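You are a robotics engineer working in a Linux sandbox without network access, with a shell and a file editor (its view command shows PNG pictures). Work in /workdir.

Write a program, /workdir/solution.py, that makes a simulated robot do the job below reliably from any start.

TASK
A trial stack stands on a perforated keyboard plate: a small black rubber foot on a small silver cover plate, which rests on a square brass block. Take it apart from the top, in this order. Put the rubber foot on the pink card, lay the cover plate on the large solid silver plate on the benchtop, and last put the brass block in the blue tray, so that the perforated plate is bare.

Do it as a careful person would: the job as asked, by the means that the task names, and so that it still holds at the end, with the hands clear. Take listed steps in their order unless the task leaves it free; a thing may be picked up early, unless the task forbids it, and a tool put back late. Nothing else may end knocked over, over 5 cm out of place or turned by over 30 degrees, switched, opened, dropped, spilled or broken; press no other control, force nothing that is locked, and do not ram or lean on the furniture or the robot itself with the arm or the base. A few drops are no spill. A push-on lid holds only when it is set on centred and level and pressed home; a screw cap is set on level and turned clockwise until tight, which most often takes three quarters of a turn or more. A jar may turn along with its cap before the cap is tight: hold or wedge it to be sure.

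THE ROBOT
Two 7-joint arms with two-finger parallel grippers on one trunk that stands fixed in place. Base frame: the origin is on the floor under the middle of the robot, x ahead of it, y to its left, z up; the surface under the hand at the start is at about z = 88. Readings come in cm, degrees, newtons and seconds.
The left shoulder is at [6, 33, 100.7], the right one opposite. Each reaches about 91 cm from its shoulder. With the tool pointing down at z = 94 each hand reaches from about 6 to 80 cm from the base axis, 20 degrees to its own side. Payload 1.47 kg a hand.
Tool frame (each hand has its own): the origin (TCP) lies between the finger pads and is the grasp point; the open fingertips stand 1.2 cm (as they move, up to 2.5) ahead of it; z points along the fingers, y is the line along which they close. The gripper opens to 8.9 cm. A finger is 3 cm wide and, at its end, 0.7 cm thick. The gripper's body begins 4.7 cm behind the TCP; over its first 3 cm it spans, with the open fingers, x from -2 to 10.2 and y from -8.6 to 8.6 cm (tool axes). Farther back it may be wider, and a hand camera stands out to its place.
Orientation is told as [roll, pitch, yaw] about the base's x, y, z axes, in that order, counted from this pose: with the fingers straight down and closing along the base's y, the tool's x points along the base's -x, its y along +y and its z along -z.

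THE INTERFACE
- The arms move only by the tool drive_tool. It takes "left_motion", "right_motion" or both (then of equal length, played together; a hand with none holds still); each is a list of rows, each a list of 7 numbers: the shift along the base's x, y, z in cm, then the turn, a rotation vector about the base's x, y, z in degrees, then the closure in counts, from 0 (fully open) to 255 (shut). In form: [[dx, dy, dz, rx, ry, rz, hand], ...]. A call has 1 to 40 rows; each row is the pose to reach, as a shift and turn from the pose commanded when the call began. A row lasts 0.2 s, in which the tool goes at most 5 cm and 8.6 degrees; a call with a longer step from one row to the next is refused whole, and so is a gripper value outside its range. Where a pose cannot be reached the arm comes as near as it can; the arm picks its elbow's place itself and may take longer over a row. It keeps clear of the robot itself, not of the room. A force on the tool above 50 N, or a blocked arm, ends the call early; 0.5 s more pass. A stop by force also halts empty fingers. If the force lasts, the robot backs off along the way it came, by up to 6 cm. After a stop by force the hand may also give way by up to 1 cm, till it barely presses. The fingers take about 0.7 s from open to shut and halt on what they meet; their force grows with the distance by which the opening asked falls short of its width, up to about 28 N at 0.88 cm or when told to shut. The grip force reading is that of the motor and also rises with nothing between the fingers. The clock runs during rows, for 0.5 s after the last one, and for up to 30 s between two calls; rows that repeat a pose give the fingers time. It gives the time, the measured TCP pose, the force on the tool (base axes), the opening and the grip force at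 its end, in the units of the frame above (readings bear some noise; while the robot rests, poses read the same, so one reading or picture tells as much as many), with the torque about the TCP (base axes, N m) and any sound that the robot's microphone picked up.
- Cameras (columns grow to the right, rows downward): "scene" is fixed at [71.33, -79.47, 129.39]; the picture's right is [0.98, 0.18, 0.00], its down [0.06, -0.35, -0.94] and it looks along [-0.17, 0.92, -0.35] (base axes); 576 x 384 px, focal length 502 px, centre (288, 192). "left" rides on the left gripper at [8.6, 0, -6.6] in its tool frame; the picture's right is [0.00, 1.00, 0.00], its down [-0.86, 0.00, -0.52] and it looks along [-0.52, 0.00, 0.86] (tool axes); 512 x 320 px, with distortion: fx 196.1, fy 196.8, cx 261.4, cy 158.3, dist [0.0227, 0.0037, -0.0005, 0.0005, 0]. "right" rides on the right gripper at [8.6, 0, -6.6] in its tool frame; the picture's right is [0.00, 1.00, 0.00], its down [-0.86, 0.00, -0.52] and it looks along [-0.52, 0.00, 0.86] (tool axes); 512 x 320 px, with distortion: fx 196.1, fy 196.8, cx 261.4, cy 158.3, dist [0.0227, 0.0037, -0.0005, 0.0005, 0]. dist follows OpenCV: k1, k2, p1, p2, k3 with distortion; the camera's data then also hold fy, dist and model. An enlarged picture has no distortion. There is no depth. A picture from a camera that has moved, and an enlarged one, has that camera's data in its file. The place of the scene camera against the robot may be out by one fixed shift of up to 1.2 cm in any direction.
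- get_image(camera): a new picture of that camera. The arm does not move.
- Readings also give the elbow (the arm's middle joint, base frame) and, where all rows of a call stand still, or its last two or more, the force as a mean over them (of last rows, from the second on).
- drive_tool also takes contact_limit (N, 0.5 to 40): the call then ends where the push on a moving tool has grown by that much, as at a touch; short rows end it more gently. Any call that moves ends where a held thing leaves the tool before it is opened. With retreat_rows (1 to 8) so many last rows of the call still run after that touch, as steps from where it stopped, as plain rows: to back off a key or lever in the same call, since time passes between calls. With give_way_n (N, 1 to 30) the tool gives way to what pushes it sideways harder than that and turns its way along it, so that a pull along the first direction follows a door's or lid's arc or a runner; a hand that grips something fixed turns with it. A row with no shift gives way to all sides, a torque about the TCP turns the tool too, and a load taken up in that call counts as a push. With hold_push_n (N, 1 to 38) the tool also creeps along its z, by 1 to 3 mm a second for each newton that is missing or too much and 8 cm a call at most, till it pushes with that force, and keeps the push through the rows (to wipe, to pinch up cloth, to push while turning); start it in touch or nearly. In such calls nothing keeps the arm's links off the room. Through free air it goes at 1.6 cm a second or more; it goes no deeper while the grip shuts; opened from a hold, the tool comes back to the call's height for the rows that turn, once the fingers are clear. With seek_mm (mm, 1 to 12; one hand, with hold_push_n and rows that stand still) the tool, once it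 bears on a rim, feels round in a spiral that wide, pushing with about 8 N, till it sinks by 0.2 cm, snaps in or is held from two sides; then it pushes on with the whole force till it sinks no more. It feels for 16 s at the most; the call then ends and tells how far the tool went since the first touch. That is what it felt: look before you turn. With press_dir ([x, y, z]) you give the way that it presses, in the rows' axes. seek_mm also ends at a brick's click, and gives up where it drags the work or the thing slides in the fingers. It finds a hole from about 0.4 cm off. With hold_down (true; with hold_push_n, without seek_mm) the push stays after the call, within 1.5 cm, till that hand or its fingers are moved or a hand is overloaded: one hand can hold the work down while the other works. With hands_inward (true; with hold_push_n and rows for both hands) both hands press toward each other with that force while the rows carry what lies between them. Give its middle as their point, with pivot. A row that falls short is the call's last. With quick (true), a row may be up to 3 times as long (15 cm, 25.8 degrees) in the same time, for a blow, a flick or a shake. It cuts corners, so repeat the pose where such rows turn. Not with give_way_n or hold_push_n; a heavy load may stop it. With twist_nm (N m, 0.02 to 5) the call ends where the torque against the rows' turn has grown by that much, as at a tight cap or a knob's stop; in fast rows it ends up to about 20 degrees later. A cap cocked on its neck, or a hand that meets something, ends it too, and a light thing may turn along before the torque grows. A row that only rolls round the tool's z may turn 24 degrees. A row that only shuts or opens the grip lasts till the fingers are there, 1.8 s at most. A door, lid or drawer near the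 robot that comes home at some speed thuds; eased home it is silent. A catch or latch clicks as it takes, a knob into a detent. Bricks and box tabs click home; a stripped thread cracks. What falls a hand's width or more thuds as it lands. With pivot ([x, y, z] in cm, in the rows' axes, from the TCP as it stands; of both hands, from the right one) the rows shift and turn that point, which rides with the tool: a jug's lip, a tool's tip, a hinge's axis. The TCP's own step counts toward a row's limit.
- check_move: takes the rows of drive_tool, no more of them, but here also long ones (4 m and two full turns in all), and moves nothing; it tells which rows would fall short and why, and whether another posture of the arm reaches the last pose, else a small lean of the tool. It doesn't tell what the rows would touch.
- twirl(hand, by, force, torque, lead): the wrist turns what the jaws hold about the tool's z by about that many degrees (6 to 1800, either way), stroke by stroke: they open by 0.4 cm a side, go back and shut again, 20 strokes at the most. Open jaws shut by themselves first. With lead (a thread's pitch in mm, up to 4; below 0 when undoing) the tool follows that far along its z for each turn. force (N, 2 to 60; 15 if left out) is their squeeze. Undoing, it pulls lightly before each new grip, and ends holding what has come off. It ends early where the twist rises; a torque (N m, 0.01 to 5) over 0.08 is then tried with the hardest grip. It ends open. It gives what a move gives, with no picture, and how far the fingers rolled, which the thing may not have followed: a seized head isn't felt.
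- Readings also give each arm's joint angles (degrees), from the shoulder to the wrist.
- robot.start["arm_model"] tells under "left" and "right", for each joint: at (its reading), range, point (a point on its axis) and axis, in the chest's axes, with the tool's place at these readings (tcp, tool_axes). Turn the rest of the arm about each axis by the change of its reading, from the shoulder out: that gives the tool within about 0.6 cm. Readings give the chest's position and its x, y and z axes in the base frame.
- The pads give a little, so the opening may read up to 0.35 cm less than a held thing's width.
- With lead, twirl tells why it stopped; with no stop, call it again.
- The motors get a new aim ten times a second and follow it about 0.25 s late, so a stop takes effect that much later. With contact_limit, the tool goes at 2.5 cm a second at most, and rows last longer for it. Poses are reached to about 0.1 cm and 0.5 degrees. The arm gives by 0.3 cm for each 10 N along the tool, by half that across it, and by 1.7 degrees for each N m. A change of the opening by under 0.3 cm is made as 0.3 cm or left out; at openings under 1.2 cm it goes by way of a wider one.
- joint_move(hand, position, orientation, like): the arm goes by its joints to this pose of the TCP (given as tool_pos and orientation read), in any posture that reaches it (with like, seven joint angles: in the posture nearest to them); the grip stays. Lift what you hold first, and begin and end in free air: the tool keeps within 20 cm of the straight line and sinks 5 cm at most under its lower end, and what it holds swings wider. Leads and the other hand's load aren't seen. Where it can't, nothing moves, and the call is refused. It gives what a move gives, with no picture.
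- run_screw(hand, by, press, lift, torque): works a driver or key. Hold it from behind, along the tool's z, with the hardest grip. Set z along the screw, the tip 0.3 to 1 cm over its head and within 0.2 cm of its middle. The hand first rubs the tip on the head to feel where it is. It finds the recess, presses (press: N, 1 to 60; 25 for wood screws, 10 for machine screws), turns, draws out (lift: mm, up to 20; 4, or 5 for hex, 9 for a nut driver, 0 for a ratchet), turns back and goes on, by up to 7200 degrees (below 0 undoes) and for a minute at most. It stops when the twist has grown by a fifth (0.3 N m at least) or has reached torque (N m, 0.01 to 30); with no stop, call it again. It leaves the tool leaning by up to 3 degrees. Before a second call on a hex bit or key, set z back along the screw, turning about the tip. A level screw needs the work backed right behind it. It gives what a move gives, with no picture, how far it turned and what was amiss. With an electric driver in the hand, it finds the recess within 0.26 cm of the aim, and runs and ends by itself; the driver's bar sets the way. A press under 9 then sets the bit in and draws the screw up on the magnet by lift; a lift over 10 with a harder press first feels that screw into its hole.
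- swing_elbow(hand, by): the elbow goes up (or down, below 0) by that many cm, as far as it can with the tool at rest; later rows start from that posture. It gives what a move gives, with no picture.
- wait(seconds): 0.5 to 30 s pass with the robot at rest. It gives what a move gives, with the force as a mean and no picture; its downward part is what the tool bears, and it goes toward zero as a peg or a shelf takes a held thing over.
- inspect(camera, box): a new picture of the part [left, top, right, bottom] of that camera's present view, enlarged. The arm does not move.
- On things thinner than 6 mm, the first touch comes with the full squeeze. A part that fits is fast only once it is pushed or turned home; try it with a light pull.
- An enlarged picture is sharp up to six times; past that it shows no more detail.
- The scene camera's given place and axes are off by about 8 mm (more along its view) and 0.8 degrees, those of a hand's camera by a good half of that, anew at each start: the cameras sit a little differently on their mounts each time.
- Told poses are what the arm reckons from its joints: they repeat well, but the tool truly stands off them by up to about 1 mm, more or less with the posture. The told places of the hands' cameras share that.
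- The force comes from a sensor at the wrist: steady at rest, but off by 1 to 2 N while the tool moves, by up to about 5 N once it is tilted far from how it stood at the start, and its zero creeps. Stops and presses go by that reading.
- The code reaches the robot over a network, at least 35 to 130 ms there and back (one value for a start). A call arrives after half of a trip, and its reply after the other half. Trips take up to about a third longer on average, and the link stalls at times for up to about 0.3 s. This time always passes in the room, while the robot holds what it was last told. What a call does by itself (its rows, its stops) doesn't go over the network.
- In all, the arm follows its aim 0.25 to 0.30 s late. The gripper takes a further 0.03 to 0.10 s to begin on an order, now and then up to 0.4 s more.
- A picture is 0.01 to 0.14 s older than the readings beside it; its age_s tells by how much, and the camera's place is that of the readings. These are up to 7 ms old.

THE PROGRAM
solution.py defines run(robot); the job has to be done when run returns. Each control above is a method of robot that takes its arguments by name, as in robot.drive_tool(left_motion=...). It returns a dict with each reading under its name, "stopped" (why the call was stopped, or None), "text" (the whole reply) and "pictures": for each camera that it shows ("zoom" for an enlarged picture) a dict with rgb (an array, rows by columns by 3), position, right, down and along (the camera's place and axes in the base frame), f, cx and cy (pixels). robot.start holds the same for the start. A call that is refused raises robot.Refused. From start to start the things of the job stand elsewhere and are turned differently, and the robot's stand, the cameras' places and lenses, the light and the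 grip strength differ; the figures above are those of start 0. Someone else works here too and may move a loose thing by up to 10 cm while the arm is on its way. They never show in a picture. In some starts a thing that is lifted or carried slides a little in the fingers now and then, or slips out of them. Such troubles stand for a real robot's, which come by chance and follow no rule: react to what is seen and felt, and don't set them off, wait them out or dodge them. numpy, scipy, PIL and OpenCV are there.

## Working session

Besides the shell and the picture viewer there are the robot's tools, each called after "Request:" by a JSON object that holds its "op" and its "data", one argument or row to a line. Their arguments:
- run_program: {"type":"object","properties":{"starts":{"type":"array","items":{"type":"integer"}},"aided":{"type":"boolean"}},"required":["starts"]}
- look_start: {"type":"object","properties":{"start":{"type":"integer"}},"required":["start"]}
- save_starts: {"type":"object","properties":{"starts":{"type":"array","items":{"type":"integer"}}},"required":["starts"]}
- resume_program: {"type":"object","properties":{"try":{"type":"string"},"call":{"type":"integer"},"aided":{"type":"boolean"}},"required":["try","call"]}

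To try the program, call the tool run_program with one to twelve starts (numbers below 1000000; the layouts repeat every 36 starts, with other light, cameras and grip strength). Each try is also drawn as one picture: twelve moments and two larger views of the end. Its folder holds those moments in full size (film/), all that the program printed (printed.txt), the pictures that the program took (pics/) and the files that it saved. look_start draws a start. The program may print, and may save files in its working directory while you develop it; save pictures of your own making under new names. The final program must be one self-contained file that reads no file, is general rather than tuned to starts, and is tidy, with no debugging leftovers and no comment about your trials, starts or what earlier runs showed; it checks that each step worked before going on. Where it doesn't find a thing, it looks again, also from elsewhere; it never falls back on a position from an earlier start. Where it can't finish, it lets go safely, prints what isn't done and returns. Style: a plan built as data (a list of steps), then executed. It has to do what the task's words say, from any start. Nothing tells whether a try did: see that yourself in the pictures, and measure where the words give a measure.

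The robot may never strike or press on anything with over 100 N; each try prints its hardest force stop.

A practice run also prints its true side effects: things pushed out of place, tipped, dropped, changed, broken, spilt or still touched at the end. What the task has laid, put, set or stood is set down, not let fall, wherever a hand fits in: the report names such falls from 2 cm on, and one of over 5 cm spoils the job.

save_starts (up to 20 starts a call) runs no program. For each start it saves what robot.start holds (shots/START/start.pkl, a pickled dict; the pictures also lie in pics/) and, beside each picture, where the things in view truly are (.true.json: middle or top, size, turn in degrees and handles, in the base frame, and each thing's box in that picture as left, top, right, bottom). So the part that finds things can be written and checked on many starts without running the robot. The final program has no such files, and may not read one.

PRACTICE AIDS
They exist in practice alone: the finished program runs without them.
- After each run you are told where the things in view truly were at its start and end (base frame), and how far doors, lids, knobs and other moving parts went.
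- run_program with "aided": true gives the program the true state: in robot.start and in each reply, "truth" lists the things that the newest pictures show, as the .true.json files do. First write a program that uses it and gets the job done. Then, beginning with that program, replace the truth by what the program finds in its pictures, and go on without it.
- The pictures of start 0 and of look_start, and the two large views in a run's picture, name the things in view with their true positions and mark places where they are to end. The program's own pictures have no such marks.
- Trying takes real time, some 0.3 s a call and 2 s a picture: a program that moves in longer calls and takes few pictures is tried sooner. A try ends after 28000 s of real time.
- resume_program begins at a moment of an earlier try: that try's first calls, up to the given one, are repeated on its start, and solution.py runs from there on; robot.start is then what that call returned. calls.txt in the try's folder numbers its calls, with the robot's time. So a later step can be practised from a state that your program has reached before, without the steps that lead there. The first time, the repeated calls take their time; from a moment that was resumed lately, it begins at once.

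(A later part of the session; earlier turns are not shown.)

```bash
cd /workdir; sed -n '14,200p' runs/008_start7/log.txt | cut -c1-200
```

```text
  FIND solid plate 10 [ 75.71 -13.67  88.35] yaw -0.3 tilt 0.0 [0.85, 0.62, 0.56] [0.96, 0.71, 0.63]
  FIND cover plate 2 [66.51  4.19 90.06] yaw 0.1 tilt 1.2 [0.57, 0.3, 0.27] [0.89, 0.42, 0.38]
    r 58.9 5 [61.58, -3.16, 99.0] [18.7 33.  -0.2] F [-0.3, -0.4, -0.3] gap 8.88 0.0  
    r 60.4 3 [58.2, 7.02, 99.07] [18.8 33.   0.4] F [-0.3, -0.5, -0.3] gap 8.88 0.0  
  FIND rubber foot 2 [66.49  4.23 90.6 ] yaw -0.0 tilt 0.0 [0.81, 0.46, 0.41] [0.96, 0.69, 0.6]
  FIND cover plate 2 [66.45  4.11 90.11] yaw -0.0 tilt 0.7 [0.59, 0.08, 0.07] [0.94, 0.63, 0.5]
 PLACED? rubber foot False
 GRASP rubber foot ('left', 1.95, 3.0, array([0.  , 0.19, 1.91]), array([-90.,  12.,   0.])) 0.3
    r 65.6 15 [34.01, -50.11, 114.04] [-24.9  10.1  -0.1] F [0.3, 0.0, -0.2] gap 8.88 0.0  
    l 70.6 21 [66.54, 4.29, 96.44] [-89.9  12.    0. ] F [0.4, 0.0, 0.2] gap 2.96 0.0  
  FIND rubber foot 1 [66.5   4.41 90.6 ] yaw 0.0 tilt 0.0 [0.64, 0.46, 0.34] [1.0, 0.58, 0.38]
    l 71.7 1 [66.53, 4.71, 95.49] [-90.3  12.    0.1] F [0.3, 0.1, 0.2] gap 2.96 0.0  
    l 75.3 14 [66.53, 4.54, 92.56] [-89.8  12.    0.1] F [0.3, 0.2, 0.4] gap 2.96 0.1 T 
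    l 76.3 1 [66.53, 4.54, 92.58] [-89.8  12.    0.1] F [0.4, 0.1, 0.2] gap 2.96 0.1  
    l 77.5 1 [66.54, 4.53, 92.58] [-90.3  12.    0.1] F [0.3, -0.2, 0.4] gap 1.84 24.5  
    l 79.0 3 [66.49, 4.57, 94.39] [-90.3  12.    0.1] F [0.3, 0.0, 0.1] gap 1.84 25.3  
    l 81.8 10 [48.55, 8.06, 94.35] [-90.2  12.1  -0.1] F [0.3, 0.2, 0.3] gap 1.84 24.9  
  FIND pink card 1 [48.55  8.07 88.05] yaw -0.0 tilt 0.0 [0.5, 0.37, 0.37] [1.0, 0.53, 0.53]
    l 86.2 19 [48.57, 8.07, 90.87] [-90.2  12.1  -0.1] F [0.4, 0.3, 0.5] gap 1.84 24.7 T stopped in row 18 (left hand): the force on the tool changed by as much as was asked; the 
    l 87.4 1 [48.57, 8.07, 90.87] [-90.2  12.1  -0.1] F [0.3, 0.2, 0.2] gap 3.08 0.0  
    l 89.2 5 [48.54, 8.06, 94.85] [-90.2  12.1  -0.1] F [0.6, -0.1, 0.2] gap 3.08 0.1  
    l 92.8 14 [43.56, 15.13, 98.02] [-18.4  33.1   0.2] F [0.1, 0.2, 0.1] gap 8.88 0.0  
    l 94.2 3 [40.18, 5.07, 98.04] [-18.1  33.1   0.1] F [0.0, -0.1, -0.1] gap 8.88 0.1  
  FIND rubber foot 2 [48.65  7.88 88.76] yaw -0.0 tilt 0.0 [0.91, 0.31, 0.31] [1.0, 0.52, 0.29]
  FIND pink card 2 [48.62  8.01 88.05] yaw 0.1 tilt 0.0 [0.87, 0.54, 0.54] [1.0, 0.59, 0.56]
 PLACED? rubber foot True
    l 96.4 5 [57.52, 0.19, 102.43] [-15.5  33.   -0.2] F [0.1, 0.3, 0.1] gap 8.88 0.1  
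    l 97.8 3 [60.73, 12.12, 102.32] [-15.1  32.9  -0.2] F [0.3, 0.3, -0.1] gap 8.88 0.1  
  FIND cover plate 2 [66.74  4.27 90.1 ] yaw -0.6 tilt 0.7 [0.6, 0.18, 0.09] [0.97, 0.47, 0.44]
 PLACED? cover plate False
 GRASP cover plate ('right', 7.36, 8.88, array([-0.  , -0.72,  1.31]), array([89.6, 12.2, -0.7])) 0.2
    l 102.0 11 [34.0, 49.99, 114.04] [25.   9.9  0.3] F [-0.1, -0.1, 0.1] gap 8.88 0.0  
    r 107.2 22 [66.71, 3.58, 95.4] [89.6 12.3 -0.7] F [-0.3, -0.1, 0.0] gap 8.88 0.0  
  FIND cover plate 1 [66.76  4.19 90.1 ] yaw -0.8 tilt 0.4 [0.46, 0.12, 0.1] [0.94, 0.81, 0.59]
    r 108.6 1 [66.68, 3.56, 93.93] [89.6 12.3 -0.7] F [0.0, -0.3, 0.1] gap 8.88 0.1  
    r 112.2 14 [66.78, 3.62, 90.87] [89.6 12.3 -0.7] F [0.2, -0.2, 0.2] gap 8.88 0.1 T 
    r 113.4 2 [66.8, 3.54, 91.36] [89.6 11.8 -1. ] F [0.0, 0.0, 0.1] gap 8.88 0.0  
    r 115.2 1 [66.78, 3.5, 91.35] [89.5 11.6 -0.5] F [-0.2, 0.0, 0.2] gap 7.36 24.7  
    r 116.6 3 [66.79, 3.46, 93.17] [89.5 11.6 -0.5] F [0.1, -0.1, -0.2] gap 7.36 24.9  
    r 118.3 11 [71.02, -5.31, 93.23] [59.2 11.7 -0.2] F [0.1, 0.0, 0.1] gap 2.6 3.7  stopped in row 6 (right hand): the held thing left the tool; the commanded pose is now the
    r 120.1 5 [71.04, -5.34, 97.23] [59.2 11.7 -0.2] F [-0.2, 0.0, 0.0] gap 0.0 20.5  
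    r 122.9 10 [65.46, -12.52, 101.33] [14.  33.2  0.5] F [-0.3, -0.5, -0.5] gap 8.88 0.0  
    r 124.6 3 [62.46, -0.57, 101.31] [13.9 32.8 -0.1] F [-0.4, -0.5, -0.2] gap 8.88 0.0  
  FIND cover plate 2 [69.27 -0.49 89.43] yaw -17.8 tilt 9.5 [0.52, 0.16, 0.16] [0.94, 0.55, 0.46]
 PLACED? cover plate False
 GRASP cover plate ('right', 7.36, 8.88, array([ 0.  , -0.55,  1.42]), array([68.8, 19.5,  9.9])) 0.1
    r 128.8 11 [69.33, -1.04, 94.82] [69.1 19.5  9.5] F [-0.1, -0.1, 0.4] gap 8.88 0.0  
  FIND cover plate 1 [69.3  -0.5  89.43] yaw -17.8 tilt 9.4 [0.4, 0.15, 0.11] [0.93, 0.67, 0.61]
    r 130.3 1 [69.31, -1.06, 93.34] [68.7 19.5 10.2] F [0.0, -0.1, 0.4] gap 8.88 0.0  
    r 134.1 14 [69.34, -0.88, 90.41] [68.9 19.7  9.5] F [-0.3, 0.0, 1.1] gap 8.88 0.1 T stopped in row 15 (right hand): the force on the tool changed by as much as was asked; the
    r 135.3 2 [69.44, -1.09, 90.89] [68.8 19.3  9.9] F [-0.1, -0.1, 0.4] gap 8.88 0.1  
    r 136.7 1 [69.39, -1.09, 90.93] [68.7 19.3  9.9] F [-0.4, -0.3, 0.4] gap 7.36 24.4  
    r 138.3 4 [69.43, -1.09, 93.16] [68.8 19.3  9.8] F [0.0, -0.1, 0.4] gap 4.2 3.4  stopped in row 5 (right hand): the held thing left the tool; the commanded pose is now the
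    r 140.1 5 [69.41, -1.08, 97.13] [68.8 19.3  9.8] F [-0.1, 0.0, 0.6] gap 0.0 20.4  
    r 143.1 11 [63.77, -8.61, 101.33] [16.2 33.2  0.2] F [-0.2, -1.1, -0.5] gap 8.88 0.1  
    r 144.7 3 [60.36, 3.32, 101.4] [16.5 32.9 -0.2] F [-0.2, -0.5, -0.3] gap 8.88 0.0  
  FIND cover plate 2 [68.94 -0.34 89.51] yaw -19.7 tilt 9.5 [0.55, 0.17, 0.15] [0.95, 0.47, 0.51]
 PLACED? cover plate False
 GRASP cover plate ('right', 7.36, 8.88, array([ 0.  , -0.59,  1.37]), array([67.5, 16.5,  9.8])) 0.2
    r 148.7 10 [68.93, -1.04, 94.76] [67.5 16.5  9.8] F [0.0, -0.1, 0.4] gap 8.88 0.1  
  FIND cover plate 1 [69.01 -0.35 89.51] yaw -19.7 tilt 9.5 [0.39, 0.13, 0.13] [0.93, 0.66, 0.69]
    r 150.1 1 [68.98, -0.78, 93.37] [67.5 16.5  9.8] F [0.1, -0.1, 0.2] gap 8.88 0.1  
    r 153.8 14 [68.96, -0.85, 90.39] [67.5 16.5  9.8] F [-0.3, 0.1, 1.0] gap 8.88 0.1 T stopped in row 15 (right hand): the force on the tool changed by as much as was asked; the
    r 155.1 2 [69.08, -1.05, 90.94] [67.5 16.5  9.8] F [0.1, -0.1, 0.1] gap 8.88 0.1  
    r 156.5 1 [69.07, -1.04, 90.94] [67.5 16.5  9.8] F [0.0, -0.1, 0.2] gap 7.36 25.2  
    r 158.1 4 [69.02, -1.04, 93.07] [67.5 16.5  9.8] F [-0.2, 0.1, -0.3] gap 7.36 25.1  
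    r 160.6 8 [75.25, -14.04, 93.06] [30.2 15.  -0.2] F [-0.2, -0.4, -0.5] gap 7.36 25.0  
  FIND solid plate 1 [ 75.6  -13.69  88.35] yaw 0.1 tilt 0.0 [0.37, 0.25, 0.24] [0.99, 0.81, 0.57]
    r 164.4 18 [75.2, -13.95, 90.43] [30.2 15.  -0.1] F [0.1, -0.1, 0.4] gap 7.36 24.4 T stopped in row 15 (right hand): the force on the tool changed by as much as was asked; the
    r 165.7 1 [75.2, -13.95, 90.42] [30.2 15.  -0.1] F [-0.2, -0.2, -0.1] gap 8.68 0.1  
    r 167.4 5 [75.26, -13.97, 94.4] [30.2 15.  -0.1] F [-0.3, -0.2, -0.1] gap 8.68 0.0  
    r 169.5 6 [69.18, -21.07, 101.37] [ 9.7 33.  -0. ] F [-0.3, -0.3, -0.6] gap 8.68 0.1  
    r 171.1 3 [67.24, -8.8, 101.33] [ 9.1 33.  -0.1] F [-0.2, -0.3, -0.3] gap 8.68 0.0  
  FIND cover plate 2 [ 75.81 -13.67  88.68] yaw -59.8 tilt 0.6 [0.43, 0.18, 0.15] [0.83, 0.49, 0.6]
  FIND solid plate 2 [ 75.67 -13.65  88.35] yaw -0.1 tilt 0.0 [0.85, 0.61, 0.56] [0.99, 0.72, 0.72]
 PLACED? cover plate True
    r 173.6 2 [61.54, -3.33, 99.98] [18.8 33.1  0.3] F [-0.4, -0.2, -0.1] gap 8.68 0.0  
    r 175.3 3 [57.95, 7.08, 99.89] [19.2 33.  -0.3] F [-0.5, -0.6, -0.1] gap 8.68 0.0  
  FIND brass block 2 [66.6   4.07 89.7 ] yaw -0.7 tilt 0.0 [0.81, 0.37, 0.29] [0.84, 0.69, 0.35]
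 PLACED? brass block False
 GRASP brass block ('left', 4.0, 5.8, array([0.  , 0.  , 1.19]), array([-0.7,  0. , -0. ])) 0.1
    r 179.3 15 [33.96, -50.07, 114.01] [-25.1   9.8   0.3] F [0.1, -0.1, -0.1] gap 8.68 0.1  
    l 184.1 20 [66.57, 4.06, 94.8] [-0.5 -0.2  0. ] F [0.3, -0.1, 0.1] gap 5.8 0.1  
  FIND brass block 1 None [0.35, 0.3, 0.22] [0.75, 0.45, 0.33]
    l 185.2 1 [66.57, 4.01, 93.72] [-1.1  0.2  0.2] F [0.1, -0.2, 0.2] gap 5.8 0.1  
    l 189.0 15 [66.69, 4.07, 90.62] [-0.6 -0.3  0. ] F [0.0, -0.1, 0.4] gap 5.8 0.1 T 
    l 190.0 1 [66.66, 4.09, 90.88] [-0.6  0.4 -0.2] F [0.2, -0.1, 0.4] gap 5.8 0.1  
    l 191.2 1 [66.68, 4.13, 90.9] [-0.6  0.4 -0.3] F [0.4, 0.0, 0.3] gap 4.0 24.6  
    l 193.1 5 [66.66, 4.09, 93.93] [-0.5  0.4 -0.2] F [0.3, -0.1, -1.6] gap 4.0 25.1  
    l 196.7 14 [43.24, -8.67, 93.94] [-1.   0.1 -0.4] F [0.3, -0.3, -1.7] gap 4.0 24.9  
  FIND blue tray 1 [43.09 -8.68 90.05] yaw 165.2 tilt 0.0 [0.51, 0.42, 0.39] [0.96, 0.73, 0.62]
    l 200.6 18 [43.29, -8.67, 90.99] [-1.   0.1 -0.4] F [0.3, -0.4, -1.7] gap 4.0 25.2 T stopped in row 16 (left hand): the force on the tool changed by as much as was asked; the 
    l 201.8 1 [43.29, -8.68, 90.99] [-1.   0.1 -0.4] F [0.2, -0.4, 0.3] gap 5.28 0.0  
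    l 203.6 5 [43.28, -8.66, 94.97] [-1.   0.1 -0.4] F [0.3, -0.4, 0.2] gap 5.28 0.0  
    l 206.0 8 [39.53, -0.43, 98.97] [-28.7  33.    0.1] F [0.4, -0.2, 0.2] gap 8.88 0.1  
    l 207.5 3 [34.21, -10.07, 98.98] [-29.2  33.   -0. ] F [0.2, 0.0, 0.4] gap 8.88 0.0  
  FIND brass block 2 [43.09 -8.63 90.23] yaw -0.8 tilt 0.0 [0.92, 0.38, 0.34] [0.98, 0.35, 0.33]
  FIND blue tray 2 [43.28 -8.68 90.05] yaw 165.4 tilt 0.0 [0.85, 0.53, 0.47] [0.97, 0.66, 0.58]
 PLACED? brass block True
    l 209.3 4 [40.39, 5.09, 97.66] [-18.1  33.   -0.1] F [0.4, -0.5, 0.0] gap 8.88 0.1  
    l 210.8 3 [43.63, 15.08, 97.72] [-18.2  33.   -0.1] F [0.2, -0.2, 0.0] gap 8.88 0.0  
  FIND rubber foot 2 [48.66  7.88 88.7 ] yaw -0.0 tilt 0.0 [0.9, 0.27, 0.26] [1.0, 0.5, 0.29]
  FIND pink card 2 [48.63  8.02 88.05] yaw 0.1 tilt 0.0 [0.87, 0.55, 0.54] [1.0, 0.58, 0.57]
 PLACED? rubber foot True
    l 213.8 8 [70.85, -5.34, 100.94] [-20.3  33.2   0.1] F [-0.2, -0.5, -0.3] gap 8.88 0.2  
    l 215.3 3 [66.49, -16.82, 101.02] [-20.4  33.2   0.2] F [0.3, -0.3, 0.1] gap 8.88 0.2  
  FIND cover plate 2 [ 75.77 -13.65  88.79] yaw -59.8 tilt 1.7 [0.4, 0.19, 0.18] [0.83, 0.47, 0.46]
  FIND solid plate 2 [ 75.65 -13.65  88.35] yaw -0.1 tilt 0.0 [0.85, 0.62, 0.53] [0.98, 0.67, 0.71]
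 PLACED? cover plate True
    l 217.7 1 [66.51, -16.79, 101.02] [-20.3  33.2   0.2] F [0.3, -0.4, 0.2] gap 8.88 0.0  
    l 221.9 17 [34.05, 50.02, 114.02] [25.   9.8 -0.1] F [0.4, -0.5, -0.1] gap 8.88 0.1  
```

View /workdir/runs/008_start2/film.png

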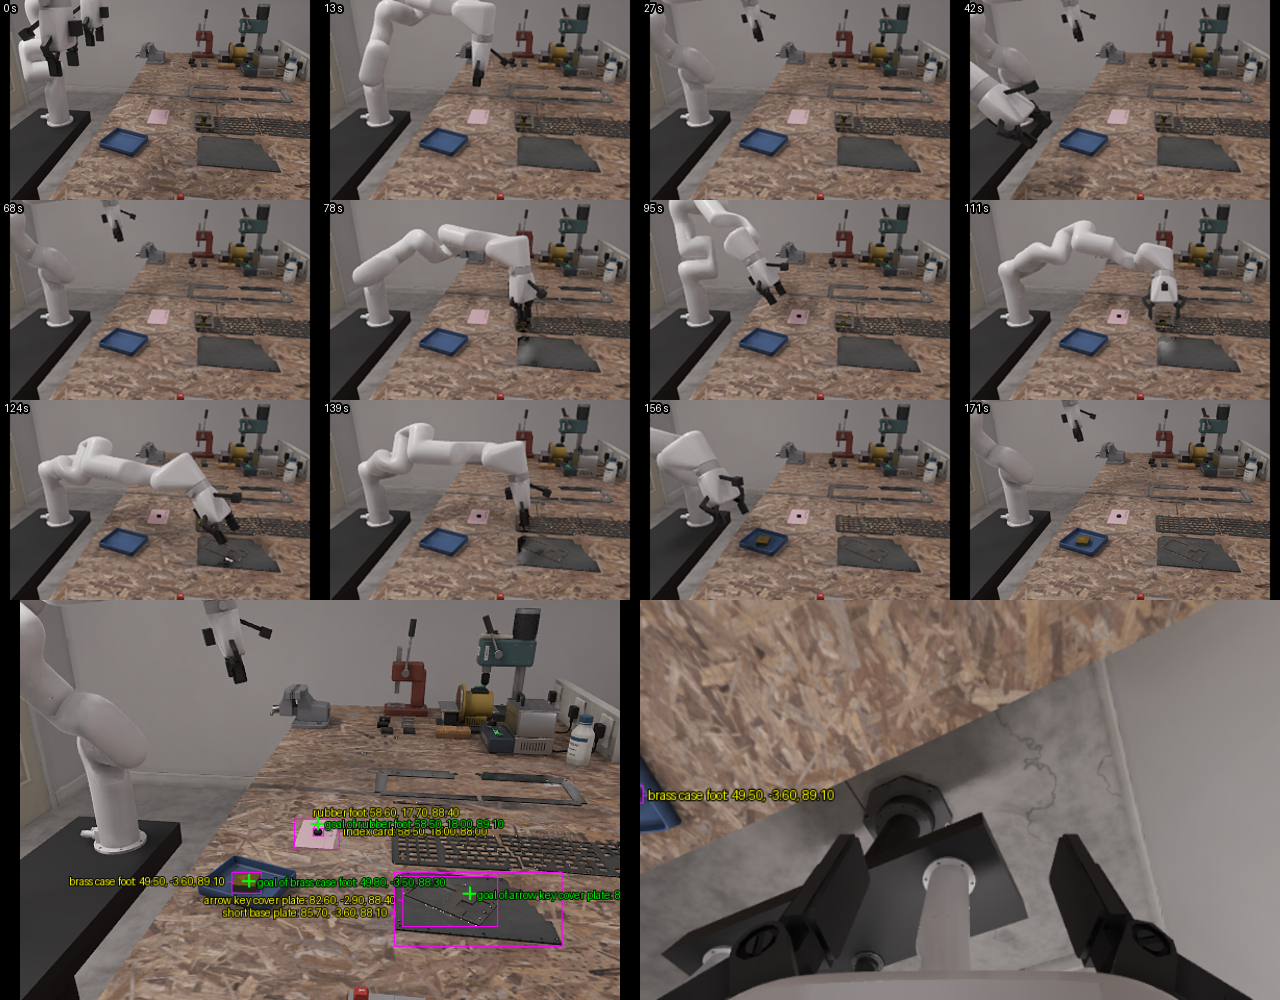

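```bash
cd /workdir && grep -B9 -A22 "left the" runs/008_start5/log.txt | cut -c1-170; echo; grep -A14 "GRASP cover" runs/008_start2/log.txt | cut -c1-170; grep None runs/008_start0/log.txt
```

```text
  FIND cover plate 2 [71.56 -0.79 90.13] yaw 0.3 tilt 0.4 [0.55, 0.07, 0.07] [0.94, 0.58, 0.68]
 PLACED? rubber foot False
 GRASP rubber foot ('left', 1.95, 3.0, array([-0.02,  0.04,  1.99]), array([-60.,  18.,   0.])) 0.6
    r 65.5 14 [34.01, -50.01, 114.02] [-25.2  10.1   0.1] F [0.2, 0.3, -0.2] gap 8.88 0.0  
    l 70.7 22 [71.62, -0.62, 96.57] [-60.2  17.9  -0.1] F [0.7, 0.3, 0.4] gap 2.97 0.0  
  FIND rubber foot 1 [71.42 -0.74 90.64] yaw -0.0 tilt 0.0 [0.64, 0.48, 0.38] [1.0, 0.8, 0.75]
    l 71.7 1 [71.38, -0.77, 95.65] [-60.2  18.   -0. ] F [0.5, 0.0, 0.5] gap 2.97 0.0  
    l 75.1 13 [71.44, -0.68, 92.96] [-59.9  17.9   0.3] F [0.5, 0.1, 0.5] gap 2.97 0.0 T 
    l 76.1 1 [71.42, -0.7, 92.95] [-59.9  17.9   0.2] F [0.3, 0.2, 0.3] gap 2.97 0.1  
    l 77.7 1 [71.45, -0.66, 93.22] [-59.8  17.9  -0.3] F [0.2, 0.4, 1.4] gap 0.0 17.2  stopped in row 2 (left hand): the held thing left the tool; the commanded pose is n
    l 79.1 1 [71.45, -0.63, 93.21] [-59.7  17.9  -0.3] F [0.3, 0.1, 0.4] gap 3.0 0.0  
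    l 80.9 5 [71.5, -0.63, 97.17] [-59.7  17.9  -0.3] F [0.5, 0.2, 0.4] gap 3.0 0.0  
    l 83.6 9 [66.27, 6.3, 99.71] [-16.6  33.1   0.3] F [0.7, -0.5, 0.2] gap 8.88 0.1  
    l 85.3 3 [63.44, -3.78, 99.52] [-16.3  33.1   0.2] F [0.7, -0.5, 0.0] gap 8.88 0.1  
  FIND rubber foot 2 [74.14  0.16 90.41] yaw 0.0 tilt 0.0 [0.74, 0.53, 0.5] [0.88, 0.6, 0.62]
  FIND cover plate 2 [72.65 -0.62 90.04] yaw -6.0 tilt 0.4 [0.68, 0.13, 0.13] [0.93, 0.45, 0.58]
 PLACED? rubber foot False
 GRASP rubber foot ('left', 1.95, 3.0, array([-0.04,  0.02,  1.99]), array([-30.,  18.,   0.])) 0.4
    l 88.4 4 [74.05, 0.2, 96.46] [-30.   17.7  -0.1] F [0.4, -0.1, 0.1] gap 2.97 0.0  
  FIND rubber foot 1 None [0.49, 0.38, 0.34] [0.68, 0.94, 0.62]
    l 89.5 1 [74.11, 0.22, 95.33] [-29.9  18.2  -0.4] F [0.2, -0.2, 0.0] gap 2.97 0.0  
    l 92.8 12 [74.13, 0.14, 92.83] [-30.   18.1   0. ] F [0.2, -0.1, 0.7] gap 2.97 0.0 T stopped in row 13 (left hand): the force on the tool changed by as much as was as
    l 93.8 1 [74.13, 0.14, 92.83] [-30.   18.1   0. ] F [0.2, -0.2, 0.7] gap 2.97 0.0  
    l 95.1 1 [74.12, 0.13, 92.85] [-30.   18.1   0. ] F [0.3, -0.3, 1.0] gap 1.8 20.6  
    l 96.5 3 [74.11, 0.18, 94.64] [-30.   18.1   0. ] F [0.5, -0.2, 0.2] gap 1.8 20.5  
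    l 99.5 11 [53.52, 2.92, 94.69] [-30.   18.1   0. ] F [0.5, 0.0, 0.5] gap 1.8 20.4  
  FIND pink card 1 [53.47  3.   88.03] yaw 0.1 tilt 0.0 [0.58, 0.37, 0.35] [1.0, 0.57, 0.69]
    l 104.0 19 [53.55, 2.89, 91.2] [-30.   18.1   0. ] F [0.4, 0.0, 0.6] gap 1.8 20.6 T stopped in row 19 (left hand): the force on the tool changed by as much as was ask
    l 105.2 1 [53.55, 2.89, 91.2] [-30.   18.1   0. ] F [0.4, 0.0, 0.2] gap 3.09 0.1  
    l 106.9 5 [53.57, 2.95, 95.22] [-30.   18.1   0. ] F [0.3, 0.2, 0.1] gap 3.09 0.0  
    l 108.5 4 [48.65, 10.27, 97.93] [-19.4  33.    0. ] F [0.6, -0.6, -0.1] gap 8.88 0.1  
    l 110.0 3 [45.16, 0.26, 98.0] [-19.5  32.9   0.1] F [0.9, -0.6, 0.0] gap 8.88 0.1  

 GRASP cover plate ('left', 7.36, 8.88, array([-0.09, -0.67,  1.44]), array([-93.1,  41.4,   3.9])) 0.2
    l 104.4 16 [76.55, 13.57, 95.51] [-93.3  41.4   4. ] F [0.0, 0.4, -0.8] gap 8.88 0.1  
  FIND cover plate 1 [76.59 14.25 90.09] yaw -2.6 tilt 1.2 [0.34, 0.15, 0.14] [0.99, 0.69, 0.73]
    l 105.8 1 [76.43, 13.16, 94.12] [-93.3  41.4   4. ] F [-0.4, 0.2, -0.7] gap 8.88 0.0  
    l 109.5 14 [76.45, 13.19, 91.11] [-93.3  41.4   4. ] F [0.0, -0.1, -0.1] gap 8.88 0.0 T 
    l 110.7 2 [76.39, 13.58, 91.53] [-92.8  41.4   4. ] F [-0.2, 0.4, -0.6] gap 8.88 0.1  
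    l 112.5 1 [76.39, 13.58, 91.54] [-92.9  41.4   4.1] F [-0.2, 0.2, -0.2] gap 7.4 27.6  
    l 113.9 3 [76.42, 13.57, 93.31] [-92.9  41.4   4.1] F [0.2, 0.3, -1.1] gap 7.4 27.4  
    l 117.2 12 [83.16, -3.27, 93.33] [-32.   42.1   3. ] F [-0.4, -0.3, -0.7] gap 7.4 28.0  
  FIND solid plate 1 [85.56 -3.57 88.48] yaw -0.4 tilt 0.0 [0.43, 0.36, 0.32] [0.98, 0.78, 0.76]
    l 121.0 19 [83.14, -3.36, 90.78] [-32.   42.2   2.9] F [-0.2, 0.1, -0.2] gap 7.4 28.0 T stopped in row 14 (left hand): the force on the tool changed by as much as was
    l 122.2 1 [83.14, -3.36, 90.78] [-32.   42.1   2.9] F [-0.2, 0.1, -0.6] gap 8.68 0.1  
    l 124.1 5 [83.12, -3.32, 94.76] [-32.   42.1   3. ] F [-0.4, -0.4, -0.8] gap 8.68 0.1  
    l 125.7 4 [73.68, -6.82, 101.54] [-14.9  33.   -0.2] F [-0.4, -0.5, -0.4] gap 8.68 0.0  
    l 127.4 3 [77.03, 5.15, 101.41] [-14.9  33.   -0.2] F [-0.3, -0.3, -0.4] gap 8.68 0.1  
  FIND cover plate 2 None [0.33, 0.2, 0.15] [0.77, 0.61, 0.52]
  FIND cover plate 2 None [0.32, 0.18, 0.14] [0.76, 0.59, 0.55]
```

Request:
{"op": "run_program", "data": {
  "starts": [1,3,4,6,8,9,12,13]
}}

```text
start 1: the program ran to its end; ended at 182 s after 95 calls; force stops 0; side effects: none; picture: runs/009_start1/film.png
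truly, at the start (base frame, cm): rubber foot middle [71.5, 9.4, 90.4], turned -90.0 degrees; index card middle [53.5, 13.0, 88.0], turned -90.0 degrees; arrow key cover plate middle [71.5, 9.3, 89.9], turned -90.0 degrees; short base plate middle [80.7, -8.6, 88.1], turned -91.0 degrees; brass case foot middle [71.5, 9.2, 89.0], turned -90.0 degrees; finished parts tray top [55.6, -35.8, 88.3], turned 89.0 degrees; finished parts tray middle [55.6, -35.8, 89.0], turned 89.0 degrees; red test key middle [65.0, -33.6, 91.5], slid to -0.0 (shut 0.0, open 0.4); yellow test key middle [65.0, -36.0, 91.5], slid to -0.0 (shut 0.0, open 0.4); green test key middle [65.0, -38.4, 91.5], slid to -0.0 (shut 0.0, open 0.4); blue test key middle [65.0, -40.8, 91.5], slid to -0.0 (shut 0.0, open 0.4)
truly, at the end (base frame, cm): rubber foot middle [53.3, 12.9, 88.4], turned -85.0 degrees; index card middle [53.5, 13.0, 88.0], turned -90.0 degrees; arrow key cover plate middle [79.0, -7.6, 88.4], turned -21.0 degrees; short base plate middle [80.7, -8.6, 88.1], turned -91.0 degrees; brass case foot middle [55.6, -35.9, 89.1], turned -90.0 degrees; finished parts tray top [55.6, -35.8, 88.3], turned 89.0 degrees; finished parts tray middle [55.6, -35.8, 89.0], turned 89.0 degrees; blue test key middle [65.0, -40.8, 91.5], slid to -0.0 (shut 0.0, open 0.4); green test key middle [65.0, -38.4, 91.5], slid to -0.0 (shut 0.0, open 0.4); yellow test key middle [65.0, -36.0, 91.5], slid to -0.0 (shut 0.0, open 0.4); red test key middle [65.0, -33.6, 91.5], slid to -0.0 (shut 0.0, open 0.4); key tester switch middle [69.8, -42.4, 90.8], turned to 9.0 degrees (shut 9.0, open -9.0); key tester middle [68.0, -38.0, 89.4], turned -90.0 degrees
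truly, parts that move: red test key slides from 0 (shut) to 4 (open) mm: -0 at the start, -0 to -0 on the way, -0 at the end; yellow test key slides from 0 (shut) to 4 (open) mm: -0 at the start, -0 to -0 on the way, -0 at the end; green test key slides from 0 (shut) to 4 (open) mm: -0 at the start, -0 to -0 on the way, -0 at the end; blue test key slides from 0 (shut) to 4 (open) mm: -0 at the start, -0 to -0 on the way, -0 at the end; key tester switch turns from 9 (shut) to -9 (open) degrees: 9 at the start, 9 to 9 on the way, 9 at the end
Done: the stack is taken apart and each piece is in its place.
grasps 3 short 0 lost 0 none 0

start 3: the program ran to its end; ended at 182 s after 95 calls; force stops 0; side effects: none; picture: runs/009_start3/film.png
truly, at the start (base frame, cm): rubber foot middle [61.5, 9.4, 90.4], turned -90.0 degrees; index card middle [43.5, 13.0, 88.0], turned -90.0 degrees; arrow key cover plate middle [61.5, 9.3, 89.9], turned -90.0 degrees; short base plate middle [70.7, -8.6, 88.1], turned -91.0 degrees; brass case foot middle [61.5, 9.2, 89.0], turned -90.0 degrees; finished parts tray top [34.6, -27.4, 88.3], turned 23.0 degrees; finished parts tray middle [34.6, -27.4, 89.0], turned 23.0 degrees; red test key middle [55.0, -33.6, 91.5], slid to -0.0 (shut 0.0, open 0.4); yellow test key middle [55.0, -36.0, 91.5], slid to -0.0 (shut 0.0, open 0.4); green test key middle [55.0, -38.4, 91.5], slid to -0.0 (shut 0.0, open 0.4); blue test key middle [55.0, -40.8, 91.5], slid to -0.0 (shut 0.0, open 0.4); key tester middle [58.0, -38.0, 89.4], turned -90.0 degrees; key tester switch middle [59.8, -42.4, 90.8], turned to 9.0 degrees (shut 9.0, open -9.0); number-pad switch plate middle [70.0, 9.4, 88.1], turned -89.0 degrees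; divider strip middle [65.0, 24.3, 88.1], turned -91.0 degrees; red-stem key switch middle [54.7, -51.5, 89.2], turned -66.0 degrees
truly, at the end (base frame, cm): rubber foot middle [43.6, 13.0, 88.4], turned -91.0 degrees; index card middle [43.5, 13.0, 88.0], turned -90.0 degrees; arrow key cover plate middle [70.7, -8.9, 88.4], turned -90.0 degrees; short base plate middle [70.7, -8.6, 88.1], turned -91.0 degrees; brass case foot middle [34.6, -27.4, 89.1], turned -91.0 degrees; finished parts tray top [34.6, -27.4, 88.3], turned 23.0 degrees; blue test key middle [55.0, -40.8, 91.5], slid to -0.0 (shut 0.0, open 0.4); red-stem key switch middle [54.7, -51.5, 89.2], turned -66.0 degrees; brown-stem key switch middle [54.7, -54.8, 89.2], turned -96.0 degrees; green test key middle [55.0, -38.4, 91.5], slid to -0.0 (shut 0.0, open 0.4); blue-stem key switch middle [54.6, -59.0, 89.2], turned -71.0 degrees; yellow test key middle [55.0, -36.0, 91.5], slid to -0.0 (shut 0.0, open 0.4); finished parts tray middle [34.6, -27.4, 89.0], turned 23.0 degrees; switch tray middle [56.5, -55.0, 88.9], turned -88.0 degrees; keycap middle [53.0, -67.8, 91.1], turned -90.0 degrees; red test key middle [55.0, -33.6, 91.5], slid to -0.0 (shut 0.0, open 0.4)
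truly, parts that move: red test key slides from 0 (shut) to 4 (open) mm: -0 at the start, -0 to -0 on the way, -0 at the end; yellow test key slides from 0 (shut) to 4 (open) mm: -0 at the start, -0 to -0 on the way, -0 at the end; green test key slides from 0 (shut) to 4 (open) mm: -0 at the start, -0 to -0 on the way, -0 at the end; blue test key slides from 0 (shut) to 4 (open) mm: -0 at the start, -0 to -0 on the way, -0 at the end; key tester switch turns from 9 (shut) to -9 (open) degrees: 9 at the start, 9 to 9 on the way, 9 at the end
Done: the stack is taken apart and each piece is in its place.
grasps 3 short 0 lost 0 none 1

start 4: the program ran to its end; ended at 184 s after 96 calls; force stops 0; side effects: none; picture: runs/009_start4/film.png
truly, at the start (base frame, cm): rubber foot middle [71.5, 4.4, 90.4], turned -90.0 degrees; index card middle [53.5, 8.0, 88.0], turned -90.0 degrees; arrow key cover plate middle [71.5, 4.3, 89.9], turned -90.0 degrees; short base plate middle [80.7, -13.6, 88.1], turned -91.0 degrees; brass case foot middle [71.5, 4.2, 89.0], turned -90.0 degrees; finished parts tray top [56.8, -6.0, 88.3], turned 163.0 degrees; finished parts tray middle [56.8, -6.0, 89.0], turned 163.0 degrees
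truly, at the end (base frame, cm): rubber foot middle [53.5, 7.9, 88.4], turned -88.0 degrees; index card middle [53.5, 8.0, 88.0], turned -90.0 degrees; arrow key cover plate middle [80.8, -13.5, 88.4], turned -150.0 degrees; short base plate middle [80.7, -13.6, 88.1], turned -91.0 degrees; brass case foot middle [56.5, -6.1, 89.1], turned -90.0 degrees; finished parts tray top [56.8, -6.0, 88.3], turned 163.0 degrees; blue test key middle [65.0, -45.8, 91.5], slid to -0.0 (shut 0.0, open 0.4); green test key middle [65.0, -43.4, 91.5], slid to -0.0 (shut 0.0, open 0.4); yellow test key middle [65.0, -41.0, 91.5], slid to -0.0 (shut 0.0, open 0.4); red test key middle [65.0, -38.6, 91.5], slid to -0.0 (shut 0.0, open 0.4); red-stem key switch middle [64.7, -56.5, 89.2], turned -66.0 degrees; brown-stem key switch middle [64.7, -59.8, 89.2], turned -96.0 degrees; blue-stem key switch middle [64.6, -64.0, 89.2], turned -71.0 degrees; switch tray middle [66.5, -60.0, 88.9], turned -88.0 degrees; key tester middle [68.0, -43.0, 89.4], turned -90.0 degrees; key tester switch middle [69.8, -47.4, 90.8], turned to 9.0 degrees (shut 9.0, open -9.0)
truly, parts that move: blue test key slides from 0 (shut) to 4 (open) mm: -0 at the start, -0 to -0 on the way, -0 at the end; green test key slides from 0 (shut) to 4 (open) mm: -0 at the start, -0 to -0 on the way, -0 at the end; yellow test key slides from 0 (shut) to 4 (open) mm: -0 at the start, -0 to -0 on the way, -0 at the end; red test key slides from 0 (shut) to 4 (open) mm: -0 at the start, -0 to -0 on the way, -0 at the end; key tester switch turns from 9 (shut) to -9 (open) degrees: 9 at the start, 9 to 9 on the way, 9 at the end
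Done: the stack is taken apart and each piece is in its place.
grasps 3 short 0 lost 0 none 0

start 6: the program ran to its end; ended at 172 s after 94 calls; force stops 0; side effects: none; picture: runs/009_start6/film.png
truly, at the start (base frame, cm): rubber foot middle [71.5, 14.4, 90.4], turned -90.0 degrees; index card middle [53.5, 18.0, 88.0], turned -90.0 degrees; arrow key cover plate middle [71.5, 14.3, 89.9], turned -90.0 degrees; short base plate middle [80.7, -3.5, 88.1], turned -91.0 degrees; brass case foot middle [71.5, 14.3, 89.0], turned -90.0 degrees; finished parts tray top [45.3, -17.0, 88.3], turned 81.0 degrees; finished parts tray middle [45.3, -17.0, 89.0], turned 81.0 degrees; aluminium offcut middle [60.2, 71.5, 88.1], turned -26.0 degrees; red test key middle [65.0, -28.6, 91.5], slid to -0.0 (shut 0.0, open 0.4); yellow test key middle [65.0, -31.0, 91.5], slid to -0.0 (shut 0.0, open 0.4); green test key middle [65.0, -33.4, 91.5], slid to -0.0 (shut 0.0, open 0.4)
truly, at the end (base frame, cm): rubber foot middle [53.5, 17.9, 88.4], turned -91.0 degrees; index card middle [53.5, 18.0, 88.0], turned -90.0 degrees; arrow key cover plate middle [77.6, -1.2, 88.4], turned -1.0 degrees; short base plate middle [80.7, -3.5, 88.1], turned -91.0 degrees; brass case foot middle [45.3, -17.0, 89.1], turned -90.0 degrees; finished parts tray top [45.3, -17.0, 88.3], turned 81.0 degrees; switch tray middle [66.5, -50.0, 88.9], turned -88.0 degrees; keycap display block middle [63.0, -66.0, 89.3], turned -90.0 degrees; green test key middle [65.0, -33.4, 91.5], slid to -0.0 (shut 0.0, open 0.4); yellow test key middle [65.0, -31.0, 91.5], slid to -0.0 (shut 0.0, open 0.4); finished parts tray middle [45.3, -17.0, 89.0], turned 81.0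 degrees; red test key middle [65.0, -28.6, 91.5], slid to -0.0 (shut 0.0, open 0.4); key tester switch middle [69.8, -37.4, 90.8], turned to 9.0 degrees (shut 9.0, open -9.0)
truly, parts that move: red test key slides from 0 (shut) to 4 (open) mm: -0 at the start, -0 to -0 on the way, -0 at the end; yellow test key slides from 0 (shut) to 4 (open) mm: -0 at the start, -0 to -0 on the way, -0 at the end; green test key slides from 0 (shut) to 4 (open) mm: -0 at the start, -0 to -0 on the way, -0 at the end; blue test key slides from 0 (shut) to 4 (open) mm: -0 at the start, -0 to -0 on the way, -0 at the end; key tester switch turns from 9 (shut) to -9 (open) degrees: 9 at the start, 9 to 9 on the way, 9 at the end
Done: the stack is taken apart and each piece is in its place.
grasps 3 short 0 lost 0 none 0

start 8: the program ran to its end; ended at 202 s after 108 calls; force stops 0; side effects: none; picture: runs/009_start8/film.png
truly, at the start (base frame, cm): rubber foot middle [71.5, 4.4, 90.4], turned -90.0 degrees; index card middle [53.5, 8.0, 88.0], turned -90.0 degrees; arrow key cover plate middle [71.5, 4.3, 89.9], turned -90.0 degrees; short base plate middle [80.7, -13.6, 88.1], turned -91.0 degrees; brass case foot middle [71.5, 4.2, 89.0], turned -90.0 degrees; finished parts tray top [41.2, -32.5, 88.3], turned -173.0 degrees; finished parts tray middle [41.2, -32.5, 89.0], turned -173.0 degrees; red test key middle [65.0, -38.6, 91.5], slid to -0.0 (shut 0.0, open 0.4); yellow test key middle [65.0, -41.0, 91.5], slid to -0.0 (shut 0.0, open 0.4); green test key middle [65.0, -43.4, 91.5], slid to -0.0 (shut 0.0, open 0.4)
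truly, at the end (base frame, cm): rubber foot middle [53.5, 7.9, 88.4], turned -89.0 degrees; index card middle [53.5, 8.0, 88.0], turned -90.0 degrees; arrow key cover plate middle [80.8, -13.5, 88.4], turned -149.0 degrees; short base plate middle [80.7, -13.6, 88.1], turned -91.0 degrees; brass case foot middle [41.2, -32.4, 89.1], turned -90.0 degrees; finished parts tray top [41.2, -32.5, 88.3], turned -173.0 degrees; finished parts tray middle [41.2, -32.5, 89.0], turned -173.0 degrees; blue test key middle [65.0, -45.8, 91.5], slid to -0.0 (shut 0.0, open 0.4); green test key middle [65.0, -43.4, 91.5], slid to -0.0 (shut 0.0, open 0.4); yellow test key middle [65.0, -41.0, 91.5], slid to -0.0 (shut 0.0, open 0.4); red test key middle [65.0, -38.6, 91.5], slid to -0.0 (shut 0.0, open 0.4); red-stem key switch middle [64.7, -56.5, 89.2], turned -66.0 degrees; brown-stem key switch middle [64.7, -59.8, 89.2], turned -96.0 degrees; blue-stem key switch middle [64.6, -64.0, 89.2], turned -71.0 degrees; switch tray middle [66.5, -60.0, 88.9], turned -88.0 degrees; key tester middle [68.0, -43.0, 89.4], turned -90.0 degrees
truly, parts that move: red test key slides from 0 (shut) to 4 (open) mm: -0 at the start, -0 to -0 on the way, -0 at the end; yellow test key slides from 0 (shut) to 4 (open) mm: -0 at the start, -0 to -0 on the way, -0 at the end; green test key slides from 0 (shut) to 4 (open) mm: -0 at the start, -0 to -0 on the way, -0 at the end; blue test key slides from 0 (shut) to 4 (open) mm: -0 at the start, -0 to -0 on the way, -0 at the end; key tester switch turns from 9 (shut) to -9 (open) degrees: 9 at the start, 9 to 9 on the way, 9 at the end
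Done: the stack is taken apart and each piece is in its place.
grasps 4 short 0 lost 1 none 0

start 9: the program ran to its end; ended at 176 s after 95 calls; force stops 0; side effects: none; picture: runs/009_start9/film.png
truly, at the start (base frame, cm): rubber foot middle [61.5, 4.4, 90.4], turned -90.0 degrees; index card middle [43.5, 8.0, 88.0], turned -90.0 degrees; arrow key cover plate middle [61.5, 4.3, 89.9], turned -90.0 degrees; short base plate middle [70.7, -13.6, 88.1], turned -91.0 degrees; brass case foot middle [61.5, 4.2, 89.0], turned -90.0 degrees; finished parts tray top [39.2, -23.5, 88.3], turned -35.0 degrees; finished parts tray middle [39.2, -23.5, 89.0], turned -35.0 degrees; divider strip middle [65.0, 19.3, 88.1], turned -91.0 degrees; red test key middle [55.0, -38.6, 91.5], slid to -0.0 (shut 0.0, open 0.4); number-pad switch plate middle [70.0, 4.4, 88.1], turned -89.0 degrees; yellow test key middle [55.0, -41.0, 91.5], slid to -0.0 (shut 0.0, open 0.4); green test key middle [55.0, -43.4, 91.5], slid to -0.0 (shut 0.0, open 0.4); blue test key middle [55.0, -45.8, 91.5], slid to -0.0 (shut 0.0, open 0.4); five-light frame plate middle [66.4, 39.0, 88.2], turned -91.0 degrees; key tester middle [58.0, -43.0, 89.4], turned -90.0 degrees
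truly, at the end (base frame, cm): rubber foot middle [43.4, 7.9, 88.4], turned -92.0 degrees; index card middle [43.5, 8.0, 88.0], turned -90.0 degrees; arrow key cover plate middle [70.7, -13.5, 88.4], turned -90.0 degrees; short base plate middle [70.7, -13.6, 88.1], turned -91.0 degrees; brass case foot middle [39.1, -23.7, 89.1], turned -89.0 degrees; finished parts tray top [39.2, -23.5, 88.3], turned -35.0 degrees; blue test key middle [55.0, -45.8, 91.5], slid to -0.0 (shut 0.0, open 0.4); green test key middle [55.0, -43.4, 91.5], slid to -0.0 (shut 0.0, open 0.4); yellow test key middle [55.0, -41.0, 91.5], slid to -0.0 (shut 0.0, open 0.4); red test key middle [55.0, -38.6, 91.5], slid to -0.0 (shut 0.0, open 0.4); brown-stem key switch middle [54.7, -59.8, 89.2], turned -96.0 degrees; key tester switch middle [59.8, -47.4, 90.8], turned to 9.0 degrees (shut 9.0, open -9.0); key tester middle [58.0, -43.0, 89.4], turned -90.0 degrees; blue-stem key switch middle [54.6, -64.0, 89.2], turned -71.0 degrees; switch tray middle [56.5, -60.0, 88.9], turned -88.0 degrees; brown-stem key switch middle [58.4, -60.0, 89.2], turned -66.0 degrees
truly, parts that move: red test key slides from 0 (shut) to 4 (open) mm: -0 at the start, -0 to -0 on the way, -0 at the end; yellow test key slides from 0 (shut) to 4 (open) mm: -0 at the start, -0 to -0 on the way, -0 at the end; green test key slides from 0 (shut) to 4 (open) mm: -0 at the start, -0 to -0 on the way, -0 at the end; blue test key slides from 0 (shut) to 4 (open) mm: -0 at the start, -0 to -0 on the way, -0 at the end; key tester switch turns from 9 (shut) to -9 (open) degrees: 9 at the start, 9 to 9 on the way, 9 at the end
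Done: the stack is taken apart and each piece is in its place.
grasps 3 short 0 lost 0 none 1

start 12: the program ran to its end; ended at 180 s after 95 calls; force stops 0; side effects: none; picture: runs/009_start12/film.png
truly, at the start (base frame, cm): rubber foot middle [61.5, 14.4, 90.4], turned -90.0 degrees; index card middle [43.5, 18.0, 88.0], turned -90.0 degrees; arrow key cover plate middle [61.5, 14.3, 89.9], turned -90.0 degrees; short base plate middle [70.7, -3.6, 88.1], turned -91.0 degrees; brass case foot middle [61.5, 14.2, 89.0], turned -90.0 degrees; finished parts tray top [42.7, -23.6, 88.3], turned 82.0 degrees; finished parts tray middle [42.7, -23.6, 89.0], turned 82.0 degrees; red test key middle [55.0, -28.6, 91.5], slid to -0.0 (shut 0.0, open 0.4); yellow test key middle [55.0, -31.0, 91.5], slid to -0.0 (shut 0.0, open 0.4); green test key middle [55.0, -33.4, 91.5], slid to -0.0 (shut 0.0, open 0.4); blue test key middle [55.0, -35.8, 91.5], slid to -0.0 (shut 0.0, open 0.4); key tester middle [58.0, -33.0, 89.4], turned -90.0 degrees; key tester switch middle [59.8, -37.4, 90.8], turned to 9.0 degrees (shut 9.0, open -9.0); red-stem key switch middle [54.7, -46.5, 89.2], turned -66.0 degrees; number-pad switch plate middle [70.0, 14.4, 88.1], turned -89.0 degrees
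truly, at the end (base frame, cm): rubber foot middle [43.6, 18.0, 88.4], turned -90.0 degrees; index card middle [43.5, 18.0, 88.0], turned -90.0 degrees; arrow key cover plate middle [71.6, -2.8, 88.4], turned -30.0 degrees; short base plate middle [70.7, -3.6, 88.1], turned -91.0 degrees; brass case foot middle [42.3, -23.8, 89.1], turned -91.0 degrees; finished parts tray top [42.7, -23.6, 88.3], turned 82.0 degrees; brown-stem key switch middle [54.7, -49.8, 89.2], turned -96.0 degrees; red-stem key switch middle [54.7, -46.5, 89.2], turned -66.0 degrees; blue test key middle [55.0, -35.8, 91.5], slid to -0.0 (shut 0.0, open 0.4); switch tray middle [56.5, -50.0, 88.9], turned -88.0 degrees; green test key middle [55.0, -33.4, 91.5], slid to -0.0 (shut 0.0, open 0.4); yellow test key middle [55.0, -31.0, 91.5], slid to -0.0 (shut 0.0, open 0.4); key tester switch middle [59.8, -37.4, 90.8], turned to 9.0 degrees (shut 9.0, open -9.0); red test key middle [55.0, -28.6, 91.5], slid to -0.0 (shut 0.0, open 0.4); finished parts tray middle [42.7, -23.6, 89.0], turned 82.0 degrees; key tester middle [58.0, -33.0, 89.4], turned -90.0 degrees
truly, parts that move: red test key slides from 0 (shut) to 4 (open) mm: -0 at the start, -0 to -0 on the way, -0 at the end; yellow test key slides from 0 (shut) to 4 (open) mm: -0 at the start, -0 to -0 on the way, -0 at the end; green test key slides from 0 (shut) to 4 (open) mm: -0 at the start, -0 to -0 on the way, -0 at the end; blue test key slides from 0 (shut) to 4 (open) mm: -0 at the start, -0 to -0 on the way, -0 at the end; key tester switch turns from 9 (shut) to -9 (open) degrees: 9 at the start, 9 to 9 on the way, 9 at the end
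Done: the stack is taken apart and each piece is in its place.
grasps 3 short 0 lost 1 none 0

start 13: the program ran to its end; ended at 245 s after 132 calls; force stops 0; side effects: none; picture: runs/009_start13/film.png
truly, at the start (base frame, cm): rubber foot middle [61.5, 14.4, 90.4], turned -90.0 degrees; index card middle [43.5, 18.0, 88.0], turned -90.0 degrees; arrow key cover plate middle [61.5, 14.3, 89.9], turned -90.0 degrees; short base plate middle [70.7, -3.6, 88.1], turned -91.0 degrees; brass case foot middle [61.5, 14.2, 89.0], turned -90.0 degrees; finished parts tray top [30.5, 13.1, 88.3], turned -146.0 degrees; finished parts tray middle [30.5, 13.1, 89.0], turned -146.0 degrees; red test key middle [55.0, -28.6, 91.5], slid to -0.0 (shut 0.0, open 0.4); yellow test key middle [55.0, -31.0, 91.5], slid to -0.0 (shut 0.0, open 0.4); green test key middle [55.0, -33.4, 91.5], slid to -0.0 (shut 0.0, open 0.4); blue test key middle [55.0, -35.8, 91.5], slid to -0.0 (shut 0.0, open 0.4); key tester middle [58.0, -33.0, 89.4], turned -90.0 degrees; number-pad switch plate middle [70.0, 14.4, 88.1], turned -89.0 degrees; divider strip middle [65.0, 29.3, 88.1], turned -91.0 degrees
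truly, at the end (base frame, cm): rubber foot middle [43.6, 17.9, 88.4], turned -90.0 degrees; index card middle [43.5, 18.0, 88.0], turned -90.0 degrees; arrow key cover plate middle [70.7, -3.5, 88.4], turned -30.0 degrees; short base plate middle [70.8, -3.6, 88.1], turned -91.0 degrees; brass case foot middle [30.3, 13.1, 89.1], turned -91.0 degrees; finished parts tray top [30.5, 13.1, 88.3], turned -146.0 degrees; keycap middle [53.0, -62.8, 91.1], turned -90.0 degrees; brown-stem key switch middle [54.7, -49.8, 89.2], turned -96.0 degrees; blue-stem key switch middle [54.6, -54.0, 89.2], turned -71.0 degrees; red-stem key switch middle [54.7, -46.5, 89.2], turned -66.0 degrees; keycap middle [53.0, -66.0, 91.1], turned -90.0 degrees; blue test key middle [55.0, -35.8, 91.5], slid to -0.0 (shut 0.0, open 0.4); switch tray middle [56.5, -50.0, 88.9], turned -88.0 degrees; green test key middle [55.0, -33.4, 91.5], slid to -0.0 (shut 0.0, open 0.4); keycap display block middle [53.0, -66.0, 89.3], turned -90.0 degrees; keycap middle [53.0, -69.2, 91.1], turned -90.0 degrees
truly, parts that move: red test key slides from 0 (shut) to 4 (open) mm: -0 at the start, -0 to -0 on the way, -0 at the end; yellow test key slides from 0 (shut) to 4 (open) mm: -0 at the start, -0 to -0 on the way, -0 at the end; green test key slides from 0 (shut) to 4 (open) mm: -0 at the start, -0 to -0 on the way, -0 at the end; blue test key slides from 0 (shut) to 4 (open) mm: -0 at the start, -0 to -0 on the way, -0 at the end; key tester switch turns from 9 (shut) to -9 (open) degrees: 9 at the start, 9 to 9 on the way, 9 at the end
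Done: the stack is taken apart and each piece is in its place.
grasps 6 short 0 lost 3 none 0
```

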